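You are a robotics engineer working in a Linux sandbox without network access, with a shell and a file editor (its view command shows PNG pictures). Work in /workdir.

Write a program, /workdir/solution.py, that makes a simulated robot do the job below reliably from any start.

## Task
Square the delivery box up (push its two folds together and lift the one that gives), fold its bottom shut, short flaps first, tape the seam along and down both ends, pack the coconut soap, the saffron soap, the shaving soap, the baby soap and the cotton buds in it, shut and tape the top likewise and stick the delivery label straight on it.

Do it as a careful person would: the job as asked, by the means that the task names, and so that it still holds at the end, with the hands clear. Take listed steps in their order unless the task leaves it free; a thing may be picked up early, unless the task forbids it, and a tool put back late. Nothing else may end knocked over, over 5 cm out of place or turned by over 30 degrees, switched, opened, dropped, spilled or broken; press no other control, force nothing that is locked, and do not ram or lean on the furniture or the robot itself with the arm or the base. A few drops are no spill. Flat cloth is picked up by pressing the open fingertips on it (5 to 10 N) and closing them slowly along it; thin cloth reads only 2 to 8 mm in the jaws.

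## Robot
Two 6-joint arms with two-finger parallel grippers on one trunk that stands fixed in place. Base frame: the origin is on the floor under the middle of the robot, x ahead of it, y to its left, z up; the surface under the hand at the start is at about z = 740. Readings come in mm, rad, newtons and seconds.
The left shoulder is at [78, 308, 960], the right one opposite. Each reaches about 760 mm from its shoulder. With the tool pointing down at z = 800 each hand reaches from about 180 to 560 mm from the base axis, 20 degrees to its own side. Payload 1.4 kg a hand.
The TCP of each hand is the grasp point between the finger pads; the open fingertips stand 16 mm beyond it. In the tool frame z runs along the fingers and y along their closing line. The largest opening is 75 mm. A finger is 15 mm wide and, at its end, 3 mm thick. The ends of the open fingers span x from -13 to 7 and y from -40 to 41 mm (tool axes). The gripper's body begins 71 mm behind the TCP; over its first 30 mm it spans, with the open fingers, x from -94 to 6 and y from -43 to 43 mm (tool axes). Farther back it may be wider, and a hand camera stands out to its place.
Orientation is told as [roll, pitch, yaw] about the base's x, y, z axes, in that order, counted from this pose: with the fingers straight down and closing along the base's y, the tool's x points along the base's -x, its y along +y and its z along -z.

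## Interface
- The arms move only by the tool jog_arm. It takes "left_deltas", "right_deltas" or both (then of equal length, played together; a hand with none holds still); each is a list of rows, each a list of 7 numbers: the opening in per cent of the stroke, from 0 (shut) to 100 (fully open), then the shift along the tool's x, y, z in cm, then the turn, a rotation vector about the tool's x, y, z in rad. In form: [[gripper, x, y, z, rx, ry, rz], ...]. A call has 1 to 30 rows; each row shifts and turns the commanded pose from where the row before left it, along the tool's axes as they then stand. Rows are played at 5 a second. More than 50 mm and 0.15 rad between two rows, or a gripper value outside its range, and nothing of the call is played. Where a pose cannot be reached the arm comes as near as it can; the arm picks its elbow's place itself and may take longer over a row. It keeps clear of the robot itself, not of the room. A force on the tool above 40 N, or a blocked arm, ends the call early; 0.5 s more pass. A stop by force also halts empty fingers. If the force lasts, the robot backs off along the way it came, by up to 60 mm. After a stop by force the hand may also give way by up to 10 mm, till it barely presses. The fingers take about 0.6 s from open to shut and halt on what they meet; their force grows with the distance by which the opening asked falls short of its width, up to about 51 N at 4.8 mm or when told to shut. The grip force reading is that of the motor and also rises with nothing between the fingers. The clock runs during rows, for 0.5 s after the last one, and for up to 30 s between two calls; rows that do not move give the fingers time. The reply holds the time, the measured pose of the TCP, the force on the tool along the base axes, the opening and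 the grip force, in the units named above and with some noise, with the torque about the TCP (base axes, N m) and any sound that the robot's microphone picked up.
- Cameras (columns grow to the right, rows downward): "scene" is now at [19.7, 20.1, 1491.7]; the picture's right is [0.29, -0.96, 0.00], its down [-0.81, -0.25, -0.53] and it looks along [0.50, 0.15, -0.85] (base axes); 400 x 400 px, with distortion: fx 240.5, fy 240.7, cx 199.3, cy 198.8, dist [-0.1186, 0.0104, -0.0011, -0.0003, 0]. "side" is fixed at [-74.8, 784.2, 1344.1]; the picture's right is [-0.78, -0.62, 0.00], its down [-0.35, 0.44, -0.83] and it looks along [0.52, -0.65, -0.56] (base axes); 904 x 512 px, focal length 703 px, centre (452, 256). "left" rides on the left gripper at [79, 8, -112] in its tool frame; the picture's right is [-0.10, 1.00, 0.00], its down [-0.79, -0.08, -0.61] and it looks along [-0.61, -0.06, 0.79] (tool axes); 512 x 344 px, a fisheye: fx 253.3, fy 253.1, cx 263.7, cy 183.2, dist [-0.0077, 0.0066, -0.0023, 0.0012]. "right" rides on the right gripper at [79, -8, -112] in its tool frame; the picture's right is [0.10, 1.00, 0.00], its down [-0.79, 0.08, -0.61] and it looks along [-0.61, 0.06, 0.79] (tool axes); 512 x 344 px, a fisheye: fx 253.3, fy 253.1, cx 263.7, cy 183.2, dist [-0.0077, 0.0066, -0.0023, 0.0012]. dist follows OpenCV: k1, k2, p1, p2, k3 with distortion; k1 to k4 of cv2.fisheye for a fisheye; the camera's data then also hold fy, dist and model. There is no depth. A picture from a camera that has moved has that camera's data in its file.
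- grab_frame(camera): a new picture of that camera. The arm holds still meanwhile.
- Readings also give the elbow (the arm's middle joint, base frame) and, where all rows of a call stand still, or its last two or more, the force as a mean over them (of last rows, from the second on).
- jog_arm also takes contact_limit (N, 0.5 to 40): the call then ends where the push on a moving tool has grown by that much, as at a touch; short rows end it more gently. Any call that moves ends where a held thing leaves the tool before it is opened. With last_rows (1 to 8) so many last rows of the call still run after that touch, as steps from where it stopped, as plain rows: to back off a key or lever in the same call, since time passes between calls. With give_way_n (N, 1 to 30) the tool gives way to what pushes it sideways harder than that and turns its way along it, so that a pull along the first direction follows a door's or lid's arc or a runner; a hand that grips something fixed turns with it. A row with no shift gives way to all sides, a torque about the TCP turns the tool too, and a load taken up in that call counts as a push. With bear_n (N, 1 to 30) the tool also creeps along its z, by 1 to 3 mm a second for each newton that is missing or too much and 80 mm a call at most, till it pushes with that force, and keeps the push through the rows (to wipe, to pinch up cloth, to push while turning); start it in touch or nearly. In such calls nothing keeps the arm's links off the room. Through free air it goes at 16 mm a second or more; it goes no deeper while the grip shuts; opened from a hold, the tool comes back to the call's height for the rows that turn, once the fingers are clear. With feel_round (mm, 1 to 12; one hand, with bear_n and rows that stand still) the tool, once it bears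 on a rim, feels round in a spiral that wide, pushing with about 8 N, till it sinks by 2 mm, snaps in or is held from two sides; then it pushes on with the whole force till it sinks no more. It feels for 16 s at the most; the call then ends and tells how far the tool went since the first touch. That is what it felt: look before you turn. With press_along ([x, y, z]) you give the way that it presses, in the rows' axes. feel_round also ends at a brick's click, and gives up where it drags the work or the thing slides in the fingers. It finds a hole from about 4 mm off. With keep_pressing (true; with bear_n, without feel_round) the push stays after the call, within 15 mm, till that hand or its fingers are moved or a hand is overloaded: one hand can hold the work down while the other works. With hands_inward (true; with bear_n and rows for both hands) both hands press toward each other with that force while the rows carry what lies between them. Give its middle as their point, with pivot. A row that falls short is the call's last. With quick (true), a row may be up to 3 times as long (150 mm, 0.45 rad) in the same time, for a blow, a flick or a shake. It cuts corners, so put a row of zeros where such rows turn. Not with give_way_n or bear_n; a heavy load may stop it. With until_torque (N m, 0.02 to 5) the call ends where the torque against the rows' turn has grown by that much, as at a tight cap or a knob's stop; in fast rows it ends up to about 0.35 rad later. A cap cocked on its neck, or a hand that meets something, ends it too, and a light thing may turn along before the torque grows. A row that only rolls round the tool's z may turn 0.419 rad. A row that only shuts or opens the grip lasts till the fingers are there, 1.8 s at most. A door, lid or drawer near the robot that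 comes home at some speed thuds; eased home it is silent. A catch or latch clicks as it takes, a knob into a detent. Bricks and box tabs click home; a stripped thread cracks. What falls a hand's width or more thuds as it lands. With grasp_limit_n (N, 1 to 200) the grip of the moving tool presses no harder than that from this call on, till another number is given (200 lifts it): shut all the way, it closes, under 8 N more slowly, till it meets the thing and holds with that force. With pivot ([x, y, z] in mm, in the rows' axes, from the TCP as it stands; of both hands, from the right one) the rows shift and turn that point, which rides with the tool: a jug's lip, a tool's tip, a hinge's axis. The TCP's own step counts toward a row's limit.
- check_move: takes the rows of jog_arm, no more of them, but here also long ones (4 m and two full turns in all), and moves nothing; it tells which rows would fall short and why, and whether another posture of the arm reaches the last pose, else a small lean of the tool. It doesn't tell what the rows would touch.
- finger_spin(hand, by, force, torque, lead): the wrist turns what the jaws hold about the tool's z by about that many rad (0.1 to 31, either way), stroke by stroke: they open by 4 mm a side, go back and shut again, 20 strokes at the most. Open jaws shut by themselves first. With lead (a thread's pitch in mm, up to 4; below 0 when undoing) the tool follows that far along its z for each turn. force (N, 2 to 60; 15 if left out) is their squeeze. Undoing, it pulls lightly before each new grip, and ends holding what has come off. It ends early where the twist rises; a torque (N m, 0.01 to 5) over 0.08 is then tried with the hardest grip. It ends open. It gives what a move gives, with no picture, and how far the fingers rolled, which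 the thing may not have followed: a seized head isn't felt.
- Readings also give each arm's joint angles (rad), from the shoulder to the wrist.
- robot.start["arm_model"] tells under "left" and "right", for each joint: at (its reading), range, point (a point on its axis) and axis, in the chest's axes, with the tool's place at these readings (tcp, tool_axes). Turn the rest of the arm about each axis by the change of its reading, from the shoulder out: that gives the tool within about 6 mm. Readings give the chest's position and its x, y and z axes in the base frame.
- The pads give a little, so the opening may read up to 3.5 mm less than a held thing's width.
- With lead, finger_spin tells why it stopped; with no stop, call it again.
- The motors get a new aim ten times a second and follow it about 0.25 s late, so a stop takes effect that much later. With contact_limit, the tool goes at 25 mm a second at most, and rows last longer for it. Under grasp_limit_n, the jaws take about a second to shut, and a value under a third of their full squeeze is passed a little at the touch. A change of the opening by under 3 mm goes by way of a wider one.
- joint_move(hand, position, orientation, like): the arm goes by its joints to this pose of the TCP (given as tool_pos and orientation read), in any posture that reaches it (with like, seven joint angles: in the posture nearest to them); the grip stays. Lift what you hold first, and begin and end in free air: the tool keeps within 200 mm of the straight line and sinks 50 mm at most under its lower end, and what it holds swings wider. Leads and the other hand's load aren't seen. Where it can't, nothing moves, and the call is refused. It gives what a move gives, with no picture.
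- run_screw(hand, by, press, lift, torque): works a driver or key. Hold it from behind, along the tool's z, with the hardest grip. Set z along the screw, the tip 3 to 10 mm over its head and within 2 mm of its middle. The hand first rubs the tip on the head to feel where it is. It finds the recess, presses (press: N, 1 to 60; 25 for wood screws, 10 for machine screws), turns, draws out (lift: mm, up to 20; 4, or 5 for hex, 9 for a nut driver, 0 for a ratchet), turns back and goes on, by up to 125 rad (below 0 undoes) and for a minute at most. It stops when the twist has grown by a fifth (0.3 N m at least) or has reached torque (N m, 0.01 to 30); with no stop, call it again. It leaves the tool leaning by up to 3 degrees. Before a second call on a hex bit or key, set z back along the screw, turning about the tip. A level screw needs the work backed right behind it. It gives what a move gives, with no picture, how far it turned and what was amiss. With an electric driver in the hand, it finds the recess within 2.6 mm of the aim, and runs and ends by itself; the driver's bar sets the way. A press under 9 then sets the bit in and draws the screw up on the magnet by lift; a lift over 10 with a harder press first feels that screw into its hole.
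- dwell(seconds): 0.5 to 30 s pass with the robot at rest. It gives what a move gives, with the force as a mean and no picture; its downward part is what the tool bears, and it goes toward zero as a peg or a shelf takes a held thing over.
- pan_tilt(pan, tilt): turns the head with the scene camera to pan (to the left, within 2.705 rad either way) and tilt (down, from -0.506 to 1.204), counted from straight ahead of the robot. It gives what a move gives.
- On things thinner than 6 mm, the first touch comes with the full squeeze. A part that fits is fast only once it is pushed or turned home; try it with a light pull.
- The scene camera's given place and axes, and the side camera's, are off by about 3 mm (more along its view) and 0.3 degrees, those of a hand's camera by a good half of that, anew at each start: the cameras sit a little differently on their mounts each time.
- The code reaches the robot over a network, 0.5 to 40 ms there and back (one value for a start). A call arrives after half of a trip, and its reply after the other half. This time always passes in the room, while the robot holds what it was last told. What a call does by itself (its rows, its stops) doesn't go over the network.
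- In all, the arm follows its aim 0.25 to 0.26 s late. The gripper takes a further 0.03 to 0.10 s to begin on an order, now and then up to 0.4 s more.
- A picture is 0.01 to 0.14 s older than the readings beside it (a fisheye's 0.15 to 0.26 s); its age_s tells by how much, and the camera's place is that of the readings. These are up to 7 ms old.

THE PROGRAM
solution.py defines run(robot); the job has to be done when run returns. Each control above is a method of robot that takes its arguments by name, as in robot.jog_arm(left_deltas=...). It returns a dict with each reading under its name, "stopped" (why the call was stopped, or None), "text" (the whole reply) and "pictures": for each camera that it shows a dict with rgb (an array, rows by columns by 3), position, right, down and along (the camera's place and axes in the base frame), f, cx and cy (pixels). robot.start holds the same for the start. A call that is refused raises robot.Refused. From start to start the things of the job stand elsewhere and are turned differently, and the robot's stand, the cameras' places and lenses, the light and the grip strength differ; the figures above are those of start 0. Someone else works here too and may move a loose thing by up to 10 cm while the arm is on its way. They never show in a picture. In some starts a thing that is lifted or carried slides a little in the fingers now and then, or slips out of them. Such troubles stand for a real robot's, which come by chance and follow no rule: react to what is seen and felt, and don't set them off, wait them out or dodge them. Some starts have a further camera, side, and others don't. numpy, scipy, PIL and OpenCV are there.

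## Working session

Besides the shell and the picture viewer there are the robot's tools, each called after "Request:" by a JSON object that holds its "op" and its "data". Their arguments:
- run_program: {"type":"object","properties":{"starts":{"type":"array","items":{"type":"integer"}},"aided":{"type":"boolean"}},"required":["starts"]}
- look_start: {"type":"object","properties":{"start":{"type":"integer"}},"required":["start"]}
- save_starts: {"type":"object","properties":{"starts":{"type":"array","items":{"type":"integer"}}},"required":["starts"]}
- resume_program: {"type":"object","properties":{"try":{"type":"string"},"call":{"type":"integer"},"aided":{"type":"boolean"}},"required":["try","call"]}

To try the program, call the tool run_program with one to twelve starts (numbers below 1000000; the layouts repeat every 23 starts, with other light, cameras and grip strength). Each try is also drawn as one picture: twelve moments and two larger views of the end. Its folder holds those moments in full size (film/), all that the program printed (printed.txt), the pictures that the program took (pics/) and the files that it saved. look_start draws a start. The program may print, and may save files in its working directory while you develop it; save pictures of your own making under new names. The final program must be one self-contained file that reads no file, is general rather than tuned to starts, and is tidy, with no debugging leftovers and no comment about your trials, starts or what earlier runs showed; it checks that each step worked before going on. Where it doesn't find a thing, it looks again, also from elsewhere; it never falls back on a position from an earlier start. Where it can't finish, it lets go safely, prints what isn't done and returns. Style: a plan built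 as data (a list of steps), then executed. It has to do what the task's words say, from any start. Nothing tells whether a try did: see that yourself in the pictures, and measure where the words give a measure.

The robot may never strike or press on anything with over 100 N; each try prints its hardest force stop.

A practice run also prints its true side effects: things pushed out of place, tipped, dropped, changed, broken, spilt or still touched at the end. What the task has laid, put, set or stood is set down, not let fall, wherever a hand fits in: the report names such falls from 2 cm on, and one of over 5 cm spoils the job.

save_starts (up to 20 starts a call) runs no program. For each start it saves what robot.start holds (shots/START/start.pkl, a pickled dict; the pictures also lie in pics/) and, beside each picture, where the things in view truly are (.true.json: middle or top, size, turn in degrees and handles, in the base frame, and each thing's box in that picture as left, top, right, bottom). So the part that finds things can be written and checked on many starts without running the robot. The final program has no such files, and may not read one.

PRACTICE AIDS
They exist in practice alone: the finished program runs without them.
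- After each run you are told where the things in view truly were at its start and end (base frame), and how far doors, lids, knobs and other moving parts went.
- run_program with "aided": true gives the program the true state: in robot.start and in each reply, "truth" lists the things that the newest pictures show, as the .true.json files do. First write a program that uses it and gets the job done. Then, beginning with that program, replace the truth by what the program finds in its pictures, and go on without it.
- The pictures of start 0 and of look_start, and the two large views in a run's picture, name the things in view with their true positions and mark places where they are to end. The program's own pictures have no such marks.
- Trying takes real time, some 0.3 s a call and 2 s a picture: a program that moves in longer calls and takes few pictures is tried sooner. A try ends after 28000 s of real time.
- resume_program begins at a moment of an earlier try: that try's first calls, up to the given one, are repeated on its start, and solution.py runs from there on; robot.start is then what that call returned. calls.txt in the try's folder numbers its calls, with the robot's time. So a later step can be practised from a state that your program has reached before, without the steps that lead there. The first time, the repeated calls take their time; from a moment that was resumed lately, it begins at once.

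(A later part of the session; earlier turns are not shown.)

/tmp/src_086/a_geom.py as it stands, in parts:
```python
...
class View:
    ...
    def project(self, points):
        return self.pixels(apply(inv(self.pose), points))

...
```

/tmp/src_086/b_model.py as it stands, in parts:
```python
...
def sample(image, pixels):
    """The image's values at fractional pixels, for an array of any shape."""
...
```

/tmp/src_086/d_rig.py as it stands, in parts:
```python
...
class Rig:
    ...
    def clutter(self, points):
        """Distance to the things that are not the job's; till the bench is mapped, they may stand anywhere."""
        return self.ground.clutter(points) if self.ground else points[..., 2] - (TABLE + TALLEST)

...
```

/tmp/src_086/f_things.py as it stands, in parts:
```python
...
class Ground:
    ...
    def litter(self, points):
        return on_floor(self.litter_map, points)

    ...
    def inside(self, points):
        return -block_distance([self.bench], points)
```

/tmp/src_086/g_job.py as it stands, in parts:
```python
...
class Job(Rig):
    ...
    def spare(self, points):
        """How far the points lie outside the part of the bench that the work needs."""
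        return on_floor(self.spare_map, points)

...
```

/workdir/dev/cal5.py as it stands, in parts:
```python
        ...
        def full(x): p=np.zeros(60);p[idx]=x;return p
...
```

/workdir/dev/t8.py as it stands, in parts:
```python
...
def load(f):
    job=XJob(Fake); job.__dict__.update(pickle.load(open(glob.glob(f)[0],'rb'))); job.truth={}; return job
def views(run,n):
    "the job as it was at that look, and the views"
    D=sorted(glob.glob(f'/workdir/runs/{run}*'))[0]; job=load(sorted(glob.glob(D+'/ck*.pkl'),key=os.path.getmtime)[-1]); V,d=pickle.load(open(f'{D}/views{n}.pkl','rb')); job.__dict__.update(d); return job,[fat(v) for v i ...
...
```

```bash
cd /workdir; cat dev/drv.py; cat dev/go.sh dev/st.sh dev/sum.sh; ls runs | tail -15; ls runs/086_start9 | head -50
```

```text
"""development driver: logging, checkpoints, comparison with the truth"""
import sys,os,pickle,time,traceback,glob; sys.path.insert(0,'/workdir/src')
for m in [m for m in sys.modules if m[1:2]=='_' and m[0].isalpha()]: del sys.modules[m]
from l_plan import *
import l_plan
def fmt(w):
    if isinstance(w,np.ndarray):
        if w.shape==(4,4): return '<%.0f %.0f %.0f>'%(*w[:2,3],heading(w[:3,0])/DEG)
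        return '['+' '.join(fmt(x) for x in w)+']'
    if isinstance(w,(list,tuple)): return '('+' '.join(fmt(x) for x in w)+')'
    if isinstance(w,dict): return fmt(list(w.values()))
    if isinstance(w,(float,np.floating)): return ('%.0f' if abs(w)>=10 else '%.1f' if abs(w)>=1 else '%.2f')%w
    return str(w)
def say(*w): print(*map(fmt,w),flush=True)
def log(*w): open('log.txt','a').write(('' if w[0]=='|' else '\n')+' '.join(map(fmt,w))+' ')
def slim(v):
    import copy; v=copy.copy(v); v.tints=None; return v
def fat(v):
    l=np.log(cv2.GaussianBlur(v.rgb.astype(np.float32),(0,0),0.8)+10); r,g,b=l[...,0],l[...,1],l[...,2]
    v.tints=np.dstack([r-b,g-(r+b)/2,l.mean(2)])-v.bench.astype(np.float32); return v
class XJob(Job):
    n=0; t=0
    def call(s,control,**kw):
        r=Job.call(s,control,**kw); s.n+=1; s.t=r.get('t',s.t)
        if control!='grab_frame' and control!='dwell': s.truth={}
        for t in r.get('truth',[]) if control=='grab_frame' else []: s.truth[t['name']]=t
        odd=[l for l in r['text'].split('\n') if not l.startswith(('t:','left_','right_','chest','head','taken','stops so far','heard: rip')) and 'joints allow' not in l]
        if odd or r['stopped']: log('  !',s.n,control,str(r['stopped'] or odd)[:260],*[a.lag().round(2) for h,a in s.arms.items() if h+'_deltas' in kw])
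        return r
    def look(s,*c):
        V=Job.look(s,*c)
        if s.keep: pickle.dump(([slim(v) for v in V],s.dump()),open(f'views{s.n}.pkl','wb'))
        return V
    def dump(s): return {k:v for k,v in s.__dict__.items() if k not in('robot','clutter','ground','spare_map','feel')}
    def note(s,*w):
        if w[0]=='|': return log(*w)
        if w[0]=='box': w=(w[0],w[1],np.r_[w[2][:2],w[2][2:]/DEG].round().astype(int))
        if w[0]=='TROUBLE': w+=(' '.join(f'{f.name}:{f.lineno}' for f in traceback.extract_tb(w[1].__traceback__)[1:]),)
        log('  ',s.n,*w)
    def put_box(s,box):
        Job.put_box(s,box); T=s.truth; e=[]; fl=[]
        for k,(M,h) in box.parts.items():
            n='delivery box'+('' if k=='front' else f' {k} wall' if isinstance(k,str) else f' {k[0]} {"bottom" if k[1]>0 else "top"} flap')
            if n in T and 'centre' in T[n]:
                if isinstance(k,str): e.append(M[:3,3]-T[n]['centre'])
                elif k[1]==box.upper_end and abs(T[n].get('now',0))>2: fl.append('%s=%.0f'%(k[0][0],T[n]['now']))
        if e and 'off' not in s.__dict__: s.off=np.mean(e,0)*(1,1,0)
        if e or fl: log('|','err',*([max(e-s.off,key=np.linalg.norm).round().astype(int)] if e else []),*fl,*['c=%.0f'%T[n]['now'] for n in T if n.endswith(('right wall','left wall')) and 'now' in T[n]][:1])
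    def put(s,name,P):
        Job.put(s,name,P); t=s.truth.get({'gun':'red tape gun','feeder':'delivery label'}.get(name,name))
        if t: log('|','err',(P[:2,3]-t['centre'][:2]-getattr(s,'off',Z)[:2]).round().astype(int),round(wrap(heading(P[:3,0])/DEG-t['yaw'],90)))
def drive(robot,ck=None,last=99,keep=False,hook=None,tries=1):
    job=XJob(robot); job.truth={}; first=0
    if ck:
        first=ck[1]; d=pickle.load(open(sorted(glob.glob(f'/workdir/runs/{ck[0]}*'))[0]+f'/ck{first}.pkl','rb')); job.__dict__.update(d); job.things.update(FIXED)
        if 't' in robot.start:
            for a in job.arms.values(): a.read(robot.start)
    job.keep=keep
    if hook: hook(job)
    for i,(name,step,*args) in list(enumerate(PLAN))[first:last+1]:
        pickle.dump({k:v for k,v in job.__dict__.items() if k not in('robot','feel')},open(f'ck{i}.pkl','wb')); log(f'STEP {i} call {job.n} t {job.t:.0f}:',name); t=time.process_time()
        try:
            attempt(job,step,args,tries)
        except Exception as e:
            tb=traceback.extract_tb(e.__traceback__); m=f'FAILED step {i} call {job.n}: {e!r} '+' '.join(f'{f.name}:{f.lineno}' for f in tb[1:]); log(m); say(m if not isinstance(e,Trouble) else m[:24]); return job
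        log('   cpu',time.process_time()-t)
    pickle.dump({k:v for k,v in job.__dict__.items() if k not in('robot','feel')},open(f'ck{i+1}.pkl','wb')); log(f'STEP {i+1} call {job.n} t {job.t:.0f}: end'); say('done',job.n,job.t)
    return job
def why(job,hand,poses,blocks,gap=None,beside=None,floor=0,touched=()):
    a=job.arms[hand]; out=[]
    for T in poses:
        q,m=a.posture_for(T.pose if isinstance(T,Aim) else T); c,r=a.body(q,gap); c=c[0]
        jm=np.minimum(q-JOINT_LOW,JOINT_HIGH-q); o=[(100*m,'q%d'%(jm.argmin()+1) if jm.min()<=m+1e-2 else 'reach')]
        ids={id(b):n for n,B in job.things.items() for b in B}
        ds=[(block_distance([b],c)-r,ids.get(id(b),'?')) for b in blocks]+[(job.clutter(c)-r,'clutter')]
        if touched: ds.append((np.where(np.arange(len(r))<2*len(FINGER_BALLS),99,block_distance(touched,c)+10-r),'touched'))
        if beside is not None: ds.append(((cdist(c,beside[0].reshape(-1,3))-beside[1]).min(1)-10-r,'arm'))
        o+=[(d.min(),f'{n}/{d.argmin()}') for d,n in ds]; out.append('%.0f:%s'%min(o))
    return hand[0]+' '+' '.join(out)
def explain(job,mod):
    "after each best_choice in mod, tell what limits the best"
    def bc(score,*a,**k):
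        r=best_choice(score,*a,**k); e=job.ease; o=[]
        job.ease=lambda *a,**k:(o.append(why(job,*a,**k)),e(*a,**k))[1]; score(r[1],-np.inf); del job.ease
        if r[0]<3: log('      why',r[0],r[1],' | '.join(o))
        return r
    mod.best_choice=bc
def spy(job):
    "after each feel with the gun, log the truth"
    f=job.feel
    def feel(*a,**k):
        f(*a,**k)
        if 'right' not in k or 'right' not in job.held: return
        r=job.robot.grab_frame(camera='scene'); job.n+=1; T={t['name']:t for t in r['truth']}; g=T.get('red tape gun'); A=job.arms['right']; aim=A.aim
        ws=[T[n]['centre'] for n in ('delivery box','delivery box back wall') if n in T]; c=np.mean(ws,0)
        F=job.box.frame(); ro=apply(inv(F),apply(A.tool(),aim.at))
        al=unit(aim.push) if aim.push.any() else None
        log('     spy kin',ro.round(0),'foot',g and g['foot_top_z'][0]-c[2]+12.5,'gun',g and vec(*g['centre'])-c,g and g['tilt'],'box',c,T['delivery box']['yaw'],T['delivery box']['tilt'],'F',A.push(aim.at,al),'L',job.arms['left'].push())
    job.__dict__['feel']=feel
    XJob.__getstate__=lambda s:{k:v for k,v in s.__dict__.items() if k!='feel'}
#!/bin/bash
# usage: go.sh 'drive args'
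cat > /workdir/solution.py <<EOF
import sys; sys.path.insert(0,'/workdir/dev')
sys.modules.pop('drv',None)
from drv import *
def run(robot): drive(robot,$1)
EOF
st () 
{ 
    awk -v a="STEP $2 " -v b="STEP $(($2+1)) " 'index($0,a)==1{p=1} index($0,b)==1{p=0} p' runs/086_start$1/log.txt | head -${3:-14} | cut -c1-${4:-330}
}
#!/bin/bash
# sum.sh RUN : troubles of each start
for d in /workdir/runs/$1_start*; do echo "== $(basename $d)"; awk '/^STEP/{s=$2; last=$0} /TROUBLE|FAILED|  ! /{ if($0!~/heard: snap/) print "s" s $0} END{print last}' $d/log.txt | cut -c1-${2:-190} | head -${3:-12}; done
083_start1
084_start1
085_start1
086_start13
086_start16
086_start18
086_start19
086_start2
086_start21
086_start22
086_start3
086_start5
086_start6
086_start7
086_start9
calls.txt
ck0.pkl
ck1.pkl
ck2.pkl
film
film.png
log.txt
pics
printed.txt
solution.py
views101.pkl
views112.pkl
views117.pkl
views12.pkl
views122.pkl
views127.pkl
views140.pkl
views146.pkl
views148.pkl
views15.pkl
views151.pkl
views156.pkl
views160.pkl
views165.pkl
views18.pkl
views21.pkl
views24.pkl
views27.pkl
views3.pkl
views30.pkl
views33.pkl
views36.pkl
views39.pkl
views42.pkl
views45.pkl
views48.pkl
views51.pkl
views54.pkl
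views56.pkl
views59.pkl
views6.pkl
views64.pkl
views69.pkl
views74.pkl
views86.pkl
views9.pkl
views91.pkl
views95.pkl
```

```bash
cd /workdir; . dev/st.sh; for s in 7 9; do st $s 1 12 200; st $s 2 50 200; done; cat dev/t8.py
```

```text
STEP 1 call 57 t 104: choose where to work 
   57 station taping 14 [440 68 -1.1] 
   57 station folding 14 [380 21 90] 
   57 station packing 14 [379 110 70] 
   57 station laying 14 [384 100 0.00] 
   57 station squaring 8.7 [389 37 -0.09] 
   cpu 7.1 
STEP 2 call 57 t 104: make room 
   57 move saffron soap left 10 [-1.0 0.00 0.00 0.00] 6.9 <284 334 -102> 
   57 move saffron soap right 8.6 [0.09 -0.02 -35 0.10] -30 <516 -185 100> 
   60 close look saffron soap 0.94 (2.2 0.00) | err [2 -1] 0 
   64 close look saffron soap 0.93 (0.09 0.00) | err [2 -1] 0 
   69 close look saffron soap 0.90 (0.78 0.00) | err [1 -1] 0 
   74 hold saffron soap 0.96 [-1.1 -0.32 0.04] [0.29 -0.30 -0.81] [0.00 0.00 0.00] | [1.2 -0.46 0.73] | [-1.2 0.05 0.25] | [1.4 0.84 -0.61] | [-1.4 0.12 -0.70] 
   83 move shaving soap left 10 [-1.0 0.00 0.00 0.00] 6.5 <571 259 72> 
   83 move shaving soap right 7.2 [0.33 26 3.9 -0.06] -29 <512 -178 98> 
   86 close look shaving soap 0.79 (1.9 0.01) | err [2 -1] -1 
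   91 close look shaving soap 0.83 (0.55 0.01) | err [2 -1] 0 
   96 close look shaving soap 0.76 (0.12 0.00) | err [2 -1] 0 
   101 hold shaving soap 1.0 [-2.9 0.41 -1.7] [-0.10 4.1 0.78] [0.00 0.00 0.00] | [2.6 -2.3 2.7] | [0.14 0.07 4.2] | [-0.67 0.79 -0.56] | [-1.8 0.76 -2.6] 
   111 move baby soap left 9.3 [0.45 0.02 -18 0.02] 4.9 <282 437 -75> 
   111 move baby soap right 8.4 [0.72 -0.01 -39 0.06] -4.8 <570 -44 -152> 
   114 close look baby soap 0.93 (2.2 0.02) | err [2 -1] 0 
   119 close look baby soap 0.92 (1.1 0.01) | err [2 0] 0 
   124 close look baby soap 0.88 (0.24 0.00) | err [2 0] 0 
   129 hold baby soap 0.90 [0.58 -0.16 -3.3] [0.50 -3.4 -0.53] [0.00 0.00 0.00] | [-0.11 -1.1 0.43] | [-0.96 -1.4 -1.2] | [0.88 0.71 0.21] | [-0.31 0.83 -0.55] 
   138 move cotton buds left 10 [1.0 0.00 0.00 0.00] -inf None 
   138 TROUBLE the cotton buds cannot be moved to a free place make_room:117 move_packet:164 reach_for:66 choose:161 
   144 box 0.87 [-2 -3 0 3] | err [-2 -3 1] c=2 
   144 move cotton buds left 10 [1.0 0.00 0.00 0.00] -inf None 
   144 TROUBLE the cotton buds cannot be moved to a free place make_room:117 move_packet:164 reach_for:66 choose:161 
   150 box 0.86 [0 0 0 2] | err [-1 -3 0] c=2 
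   150 move cotton buds left 10 [1.0 0.00 0.00 0.00] -inf None 
   150 TROUBLE the cotton buds cannot be moved to a free place make_room:117 move_packet:164 reach_for:66 choose:161 
   156 box 0.90 [1 0 0 3] | err [0 -3 1] c=2 
   156 move cotton buds left 10 [1.0 0.00 0.00 0.00] -inf None 
   156 TROUBLE the cotton buds cannot be moved to a free place make_room:117 move_packet:164 reach_for:66 choose:161 
FAILED step 2 call 156: Trouble('the cotton buds cannot be moved to a free place') attempt:230 make_room:117 move_packet:164 reach_for:66 choose:161 
STEP 1 call 56 t 103: choose where to work 
   56 station taping 12 [429 48 -2.7] 
   56 station folding 13 [349 -23 90] 
   56 station packing 12 [400 80 70] 
   56 station laying 13 [346 83 0.44] 
   56 station squaring 10 [346 11 1.2] 
   cpu 6.1 
STEP 2 call 56 t 103: make room 
   56 move coconut soap left 10 [-1.0 0.00 0.00 0.00] 7.6 <236 252 112> 
   56 move coconut soap right 9.1 [0.22 -0.25 -22 -0.00] -31 <482 -233 -71> 
   59 close look coconut soap 0.95 (1.7 0.01) | err [1 0] 0 
   64 close look coconut soap 0.95 (0.31 0.00) | err [1 1] 0 
   69 close look coconut soap 0.91 (0.35 0.00) | err [1 1] 0 
   74 hold coconut soap 0.92 [-0.16 -0.19 -0.24] [-0.55 0.76 -0.10] [0.00 0.00 0.00] | [-0.15 -0.18 1.3] | [-0.04 -0.50 0.35] | [0.70 0.70 -1.5] | [0.21 0.40 0.34] 
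   83 move saffron soap left 10 [-1.0 0.00 0.00 0.00] 6.9 <264 341 -68> 
   83 move saffron soap right 8.8 [0.76 0.02 -29 0.05] -27 <237 -255 -99> 
   86 close look saffron soap 0.93 (1.5 0.00) | err [1 1] 0 
   91 close look saffron soap 0.93 (0.35 0.00) | err [2 1] 1 
   95 close look saffron soap 0.91 (1.2 0.00) | err [2 0] 0 
   101 hold saffron soap 1.0 [-3.1 -0.00 -1.0] [-0.36 0.40 0.18] [0.00 0.00 0.00] | [0.59 -0.46 0.37] | [-0.55 -0.75 -1.3] | [-0.84 -0.37 2.0] | [0.08 -2.3 2.9] 
   109 move shaving soap left 9.4 [0.69 0.13 -15 0.30] 6.3 <548 262 -115> 
   109 move shaving soap right 9.2 [0.49 0.02 -19 -0.07] -0.69 <528 -91 -114> 
   112 close look shaving soap 0.81 (2.2 0.01) | err [1 -1] 0 
   117 close look shaving soap 0.93 (2.1 0.01) | err [2 1] 1 
   122 close look shaving soap 0.82 (0.78 0.00) | err [3 1] 1 
   127 hold shaving soap 0.61 [3.4 0.45 19] [-0.36 3.7 0.51] [0.00 0.00 0.00] | [0.51 0.08 5.8] | [1.1 0.52 1.5] | [0.54 0.18 2.0] | [0.28 0.51 3.9] 
   137 move baby soap left 10 [-1.0 0.00 0.00 0.00] 7.8 <480 255 -94> 
   137 move baby soap right 6.7 [0.34 33 -0.00 -0.00] -3.1 <248 -232 -169> 
   140 close look baby soap 0.30 (12 0.11) 
   148 baby soap 0.77 <438 259 179> | err [-1 -1] 1 
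   148 move baby soap left 10 [-1.0 0.00 0.00 0.00] 7.6 <478 260 89> 
   148 move baby soap right 6.8 [0.19 30 5.4 0.16] -27 <232 -257 -112> 
   151 close look baby soap 0.95 (2.2 0.01) | err [1 -1] 0 
   156 close look baby soap 0.93 (0.23 0.00) | err [1 0] 0 
   160 close look baby soap 0.87 (0.08 0.00) | err [1 0] 0 
   165 hold baby soap 0.96 [-0.13 -0.30 -1.6] [0.14 -0.29 -0.89] [0.00 0.00 0.00] | [3.0 -0.36 9.0] | [4.3 -0.67 27] 
   171 TROUBLE the baby soap met something on its way down make_room:117 move_packet:166 put_aside:175 set_down:94 
   172 TROUBLE the bench has no free place for the baby soap recover:220 put_aside:172 
   173 TROUBLE the bench has no free place for the baby soap recover:220 put_aside:172 
   174 TROUBLE the bench has no free place for the baby soap recover:220 put_aside:172 
FAILED step 2 call 174: Trouble('the bench has no free place for the baby soap') attempt:229 recover:220 put_aside:172 
"""offline: stations and make_room plans on the surveyed layouts"""
import sys; sys.path.insert(0,'/workdir/dev')
import drv; from drv import *
drv.log=say
class Fake: start=pickle.load(open('/workdir/shots/4/start.pkl','rb'))
def fake(k):
    P,G,A=pickle.load(open(f'/tmp/sc{k}.pkl','rb')); job=XJob(Fake); job.truth={}; job.ground=G; job.things['room']=G.beyond
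    for n,T in P.items(): job.put(n,T) if n!='box' else job.put_box(Box(T@LYING,FLAT))
    return job
if __name__=='__main__':
  for k in eval(sys.argv[1]):
    job=fake(k); t=time.time(); job.note=lambda *w:print(*map(fmt,w[1:]),end=' | '); print(k,fmt(job.box.frame()),end=' '); plan_stations(job); label_approach(job)
    print([n[:3] for n in GOODS if job.spare(lattice(job.things[n])).min()<0],round(time.time()-t))
def load(f):
    job=XJob(Fake); job.__dict__.update(pickle.load(open(glob.glob(f)[0],'rb'))); job.truth={}; return job
def views(run,n):
    "the job as it was at that look, and the views"
    D=sorted(glob.glob(f'/workdir/runs/{run}*'))[0]; job=load(sorted(glob.glob(D+'/ck*.pkl'),key=os.path.getmtime)[-1]); V,d=pickle.load(open(f'{D}/views{n}.pkl','rb')); job.__dict__.update(d); return job,[fat(v) for v in V]
def draw(V,blocks,screens=(),size=420,out='/workdir/view/a.jpg',zoom=None):
    ims=[]
    for v in V:
        o=Outline(v,blocks,screens,4.); p=v.project(corners(blocks)); c=(p.min(0)+p.max(0))/2; s=zoom or size/(1.5*np.ptp(p,axis=0).max()+10)
        M=np.array([[s,0,size/2-s*c[0]],[0,s,size/2-s*c[1]]]); im=cv2.warpAffine(v.rgb,M,(size,size),flags=cv2.INTER_CUBIC); im=(255*(im/255.)**.75).astype(np.uint8)
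        for q,k in zip(o.pixels,o.outer): cv2.circle(im,tuple((M@np.r_[q,1]).round().astype(int).tolist()),1,(0,255,0) if k else (255,255,0),-1)
        ims.append(im)
    cv2.imwrite(out,np.hstack(ims)[...,::-1])
def face_pics(job,V,face,scale=2):
    F=job.box.frame(); ims=[]
    a,b=np.meshgrid(np.arange(120,-120,-1/scale) if face=='top' else np.arange(70,-50,-1/scale),np.arange(60,-60,-1/scale),indexing='ij')
    P=np.dstack([a,b,0*a+LID] if face=='top' else [0*a+(END if face=='far' else -END),b,a])
    for v in V:
        p=v.project(apply(F,P)); im=sample(v.rgb,p).copy(); im[~v.usable(p)]//=2; ims.append((255*(im/255.)**.75).astype(np.uint8))
    return ims
```

View /workdir/runs/086_start9/film.png

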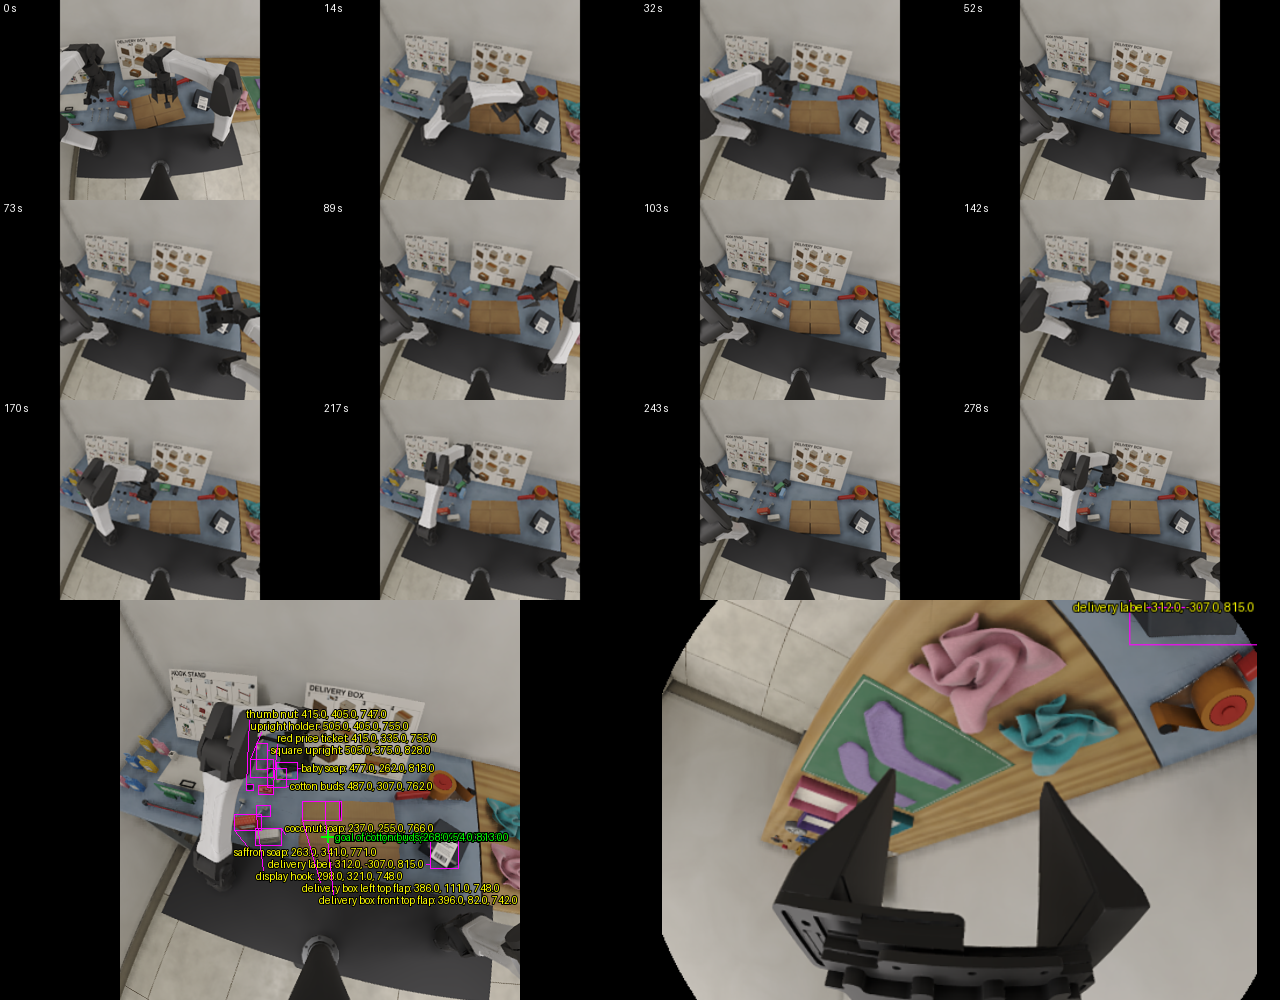

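```bash
cd /workdir; cat > dev/pk.py <<'EOF'
import sys; from t8 import *
import json
def topdown(run,st):
    job=load(f'/workdir/runs/{run}_start{st}/ck2.pkl')
    ns=sorted(int(f.split('views')[1][:-4]) for f in glob.glob(f'/workdir/runs/{run}_start{st}/views*.pkl'))
    V=[]
    for n in ns:
        if n<=57: V+= [fat(v) for v in pickle.load(open(f'/workdir/runs/{run}_start{st}/views{n}.pkl','rb'))[0]]
    xs,ys=np.arange(900,100,-1.25),np.arange(750,-600,-1.25)
    P=np.dstack([*np.meshgrid(xs,ys,indexing='ij'),np.full((len(xs),len(ys)),TABLE)])
    v=V[0]; im=sample(v.rgb,v.project(P)).copy(); im=(255*(im/255.)**.7).astype(np.uint8)
    def cont(m,c):
        cs,_=cv2.findContours(m.astype(np.uint8),cv2.RETR_LIST,cv2.CHAIN_APPROX_NONE); cv2.drawContours(im,cs,-1,c,1)
    cont(job.spare(P)>6,(255,0,0)); cont(job.clutter(P+12*Z)>14,(255,255,0)); cont(job.ground.litter(P)>4,(0,255,255)); cont(job.ground.inside(P)>15,(0,255,0))
    return im,job,V
if __name__=='__main__':
    cv2.imwrite('/workdir/view/a.jpg',np.vstack([topdown('086',s)[0] for s in sys.argv[1:]])[...,::-1])
EOF
dev/py dev/pk.py 9 7
```

```text
(no output)
```

View /workdir/view/a.jpg

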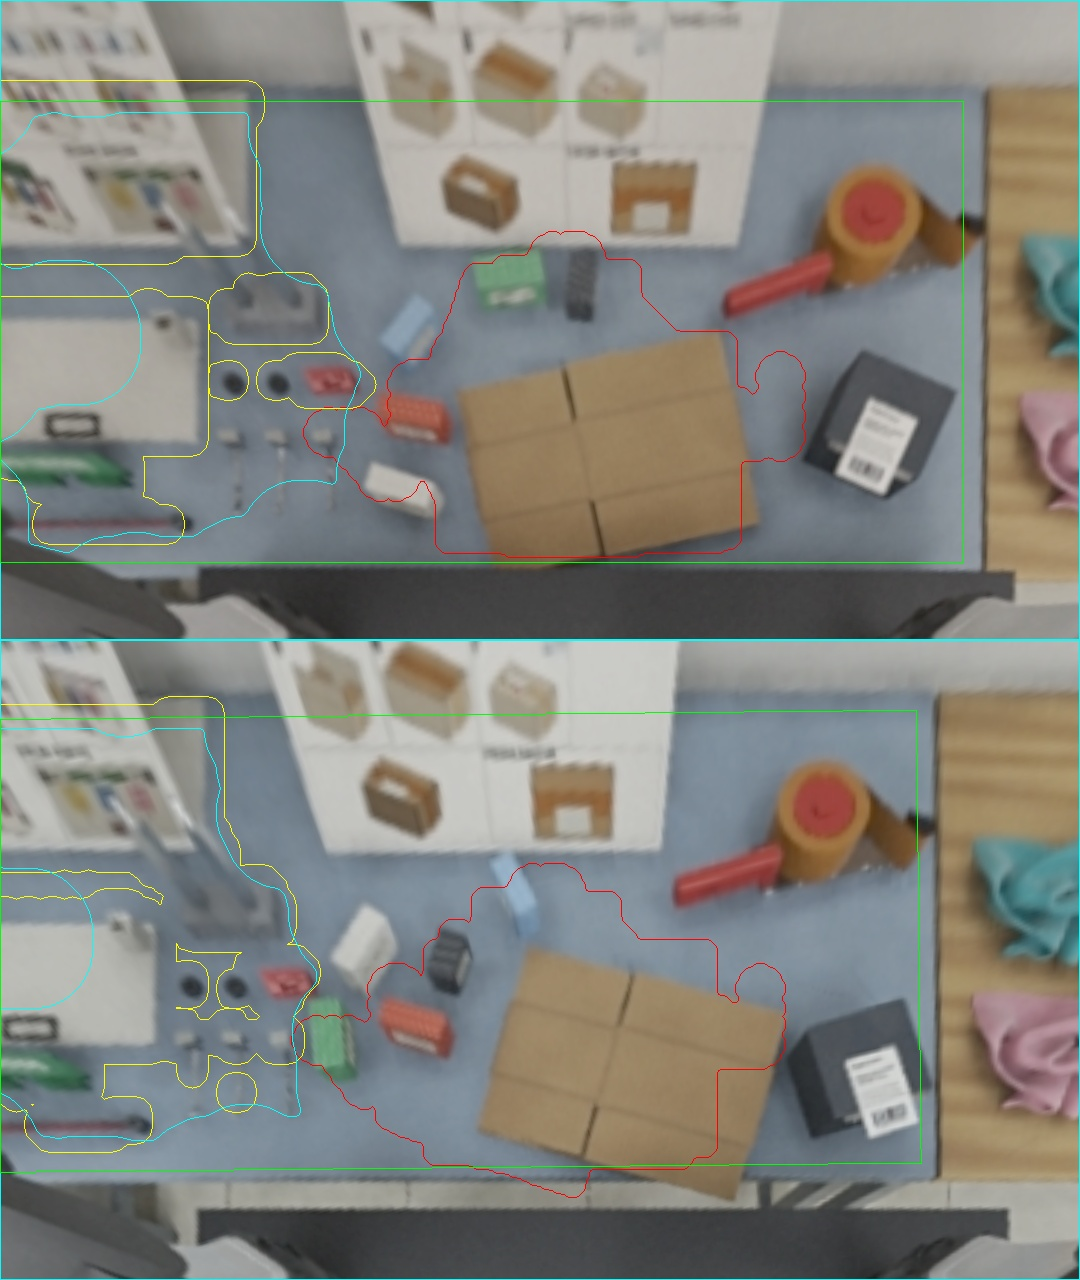

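```bash
cd /workdir; for s in 21 22; do grep -h "move .* left\|station" runs/086_start$s/log.txt | cut -c1-120; done; dev/py dev/pk.py 21 22; cat dev/dry.py; ls /tmp/sc*.pkl; ls runs/086_start21 | grep -v "views\|ck"
```

```text
   56 station taping 15 [411 111 -0.01] 
   56 station folding 16 [378 80 90] 
   56 station packing 16 [400 110 70] 
   56 station laying 16 [400 100 0.00] 
   56 station squaring 11 [394 146 1.7] 
   56 move saffron soap left 10 [-1.0 0.00 0.00 0.00] 7.8 <383 444 122> 
   81 move shaving soap left 10 [-1.0 0.00 0.00 0.00] 7.6 <492 416 129> 
   109 move baby soap left 9.0 [-0.87 0.24 -23 -0.60] 4.6 <297 501 156> 
   580 move cotton buds left 9.6 [0.43 -0.22 -6.9 0.97] 7.8 <559 289 -100> 
   57 station taping 16 [437 94 -0.26] 
   57 station folding 16 [400 80 90] 
   57 station packing 15 [418 103 70] 
   57 station laying 16 [400 100 0.00] 
   57 station squaring 8.8 [481 46 6.2] 
   57 move coconut soap left 10 [1.0 0.00 0.00 0.00] 7.7 <389 409 -126> 
   85 move saffron soap left 10 [-1.0 0.00 0.00 0.00] 7.1 <521 368 114> 
   113 move shaving soap left 10 [-1.0 0.00 0.00 0.00] 6.5 <371 494 176> 
"""offline dry run of the plan with perfect physics and no vision: dry.py [layouts] [verbose]"""
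import sys,inspect; sys.path.insert(0,'/workdir/dev')
from t8 import *
import i_goods,j_tape,k_label,f_things
class Dry(XJob):
    def call(s,control,**kw):
        s.n+=1; fs=[]; f=sys._getframe()
        while f: fs.append(f.f_code.co_name); f=f.f_back
        s.t+=kw.get('seconds',0)+(0.5+0.2*max([len(v) for k,v in kw.items() if 'deltas' in k]) if control=='jog_arm' else 0)
        for h,a in s.arms.items():
            if h+'_deltas' in kw:
                r=np.array(kw[h+'_deltas']); assert np.linalg.norm(r[:,1:4],axis=1).max()<=5 and np.linalg.norm(r[:,4:],axis=1).max()<=.15 and 0<=r[0,0]<=100
                a.reading=forward(h,(a.posture_for(a.aim.pose)[0]-a.zeros+UNREAD_FLEX*inverse(h,a.command)[0])/(1+UNREAD_FLEX))
                g={'pinch':2.4,'lift_packet':31,'take_gun':21.8}
                if a.opening>0: a.gap=a.opening; a.stop=0
                else:
                    if 'grip' in fs: a.stop=max(g.get(n,0) for n in fs)
                    a.gap=getattr(a,'stop',0)
        if control=='jog_arm':
            (p,ra),(q,rb)=(a.body(inverse(h,a.command)[0],a.gap,True) for h,a in s.arms.items()); d=(cdist(p[0],q[0])-ra[:,None]-rb).min()
            if d<14: s.warn[('arms',fs[[i for i,n in enumerate(fs) if n not in('call','play','follow','feel','arrive','grip','travel','step')][0]])]=round(d)
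        if 'roll_along' in fs: s.rips+=0.5
        return dict(text='',stopped=None)
    def look(s,*c): s.pics+=len(c); return [None]*len(c)
    def see_box(s,views=None,loose=(),rigid=False): views or s.watch_box(); return 0
Kind.refine=lambda s,v,T,*a:(T,1.0)
for m in (i_goods,j_tape,k_label): m.see_hold=lambda job,h,v:job.held[h][1]
j_tape.bare_spots=lambda job,v:SEAM_SPOTS[5:] if job.__dict__.__setitem__('odd',not getattr(job,'odd',0)) or job.odd else []
k_label.contrast=lambda *a:[1]
for k in eval(sys.argv[1]):
    job=fake(k); job.__class__=Dry; job.pics=0; job.warn={}; job.gun_home=job.places["gun"]; t=time.time(); out=[]
    Kind.find=lambda s,*a,**k:(job.gun_home if s.colour=='red' else label_place(job),1.0)
    def note(*w):
        if len(sys.argv)>2 and w[0] in sys.argv[2].split(','): say('   ',*w)
    if len(sys.argv)>3: explain(job,sys.modules[sys.argv[3]])
    job.note=note; job.travel(**PARKED)
    for i,(name,step,*args) in list(enumerate(PLAN))[1:]:
        pickle.dump({k:v for k,v in job.__dict__.items() if k not in('robot','note')},open(f'/tmp/pre{k}.pkl','wb'))
        try: step(job,*args)
        except Exception as e:
            tb=traceback.extract_tb(e.__traceback__); print(k,f'FAILED step {i}: {e!r} '+' '.join(f'{f.name}:{f.lineno}' for f in tb[1:])); del job.note; pickle.dump({k:v for k,v in job.__dict__.items() if k!='robot'},open(f'/tmp/fail{k}.pkl','wb')); break
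    else: print(k,'ok calls',job.n,'pics',job.pics,'t',round(job.t),'cpu',round(time.time()-t),job.warn)
/tmp/sc0.pkl
/tmp/sc13.pkl
/tmp/sc16.pkl
/tmp/sc18.pkl
/tmp/sc2.pkl
/tmp/sc21.pkl
/tmp/sc22.pkl
/tmp/sc3.pkl
/tmp/sc5.pkl
/tmp/sc6.pkl
/tmp/sc7.pkl
/tmp/sc9.pkl
calls.txt
film
film.png
log.txt
pics
printed.txt
solution.py
```

View /workdir/view/a.jpg

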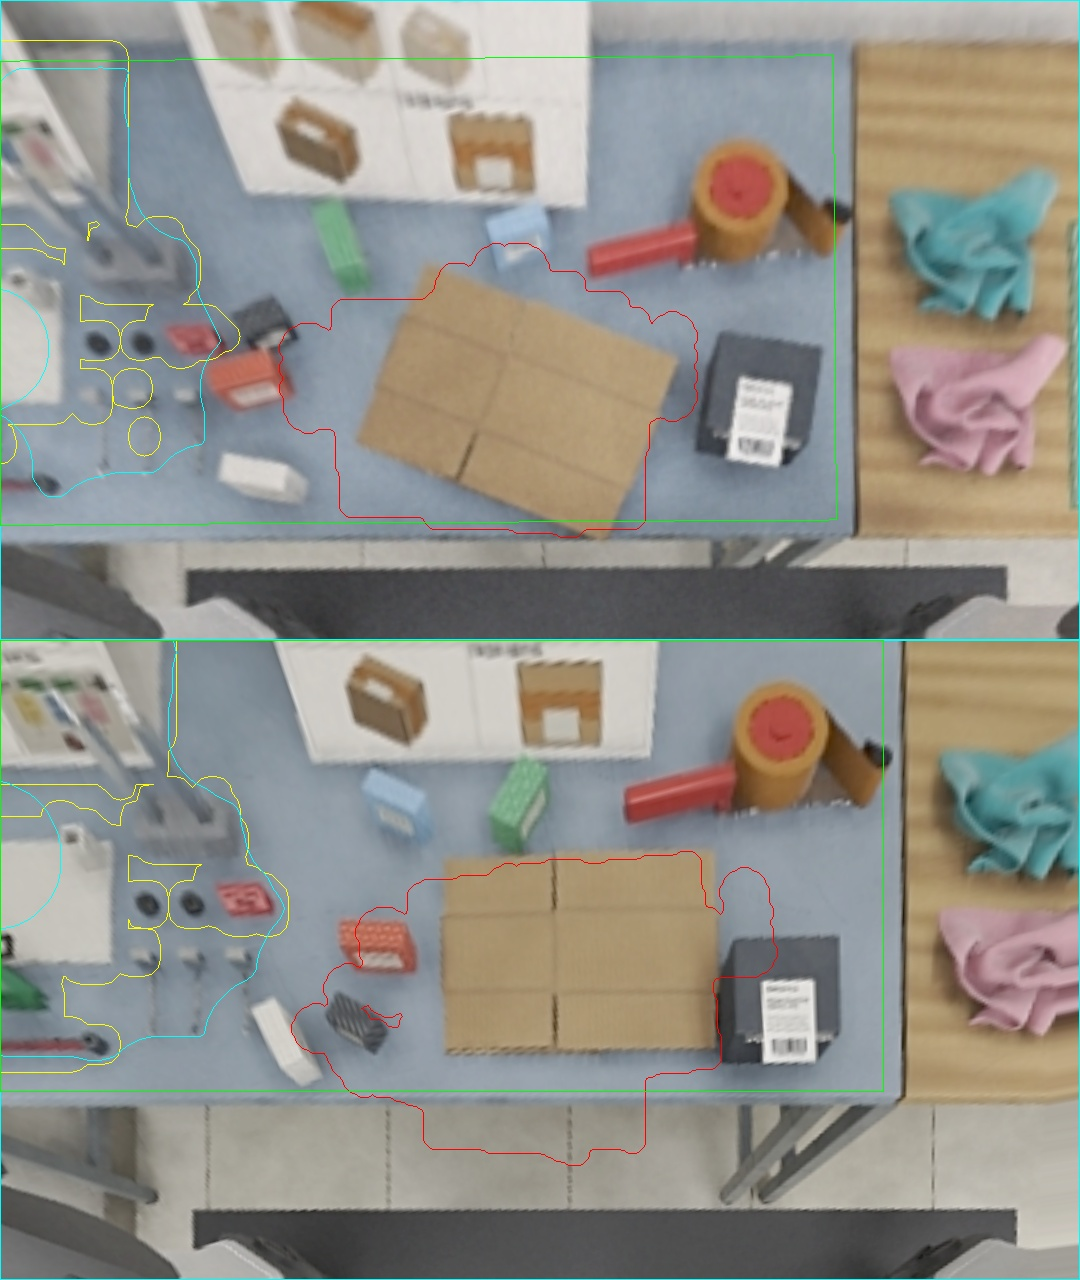

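```bash
cd /workdir; cat > dev/pk2.py <<'EOF'
import sys; from t8 import *
ims=[]
for run,n in (('086_start9',59),('086_start22',60),('086_start21',59),('086_start7',60),('086_start5',59),('086_start5',60),('086_start3',60),('086_start3',59),('086_start2',59),('086_start2',60)):
    try: job,V=views(run,n)
    except FileNotFoundError: continue
    v=V[0]
    coded=np.clip(128+80*v.tints,0,255).astype(np.uint8)
    odd=cv2.absdiff(coded,cv2.medianBlur(coded,15)).max(-1)/80
    im=(255*(v.rgb/255.)**.7).astype(np.uint8); m=im.copy(); m[odd>0.07]=(255,255,0); m[odd>0.11]=(255,0,0)
    ims.append(np.hstack([im,m]))
cv2.imwrite('/workdir/view/a.jpg',np.vstack(ims[:5])[...,::-1])
EOF
dev/py dev/pk2.py
```

```text
(no output)
```

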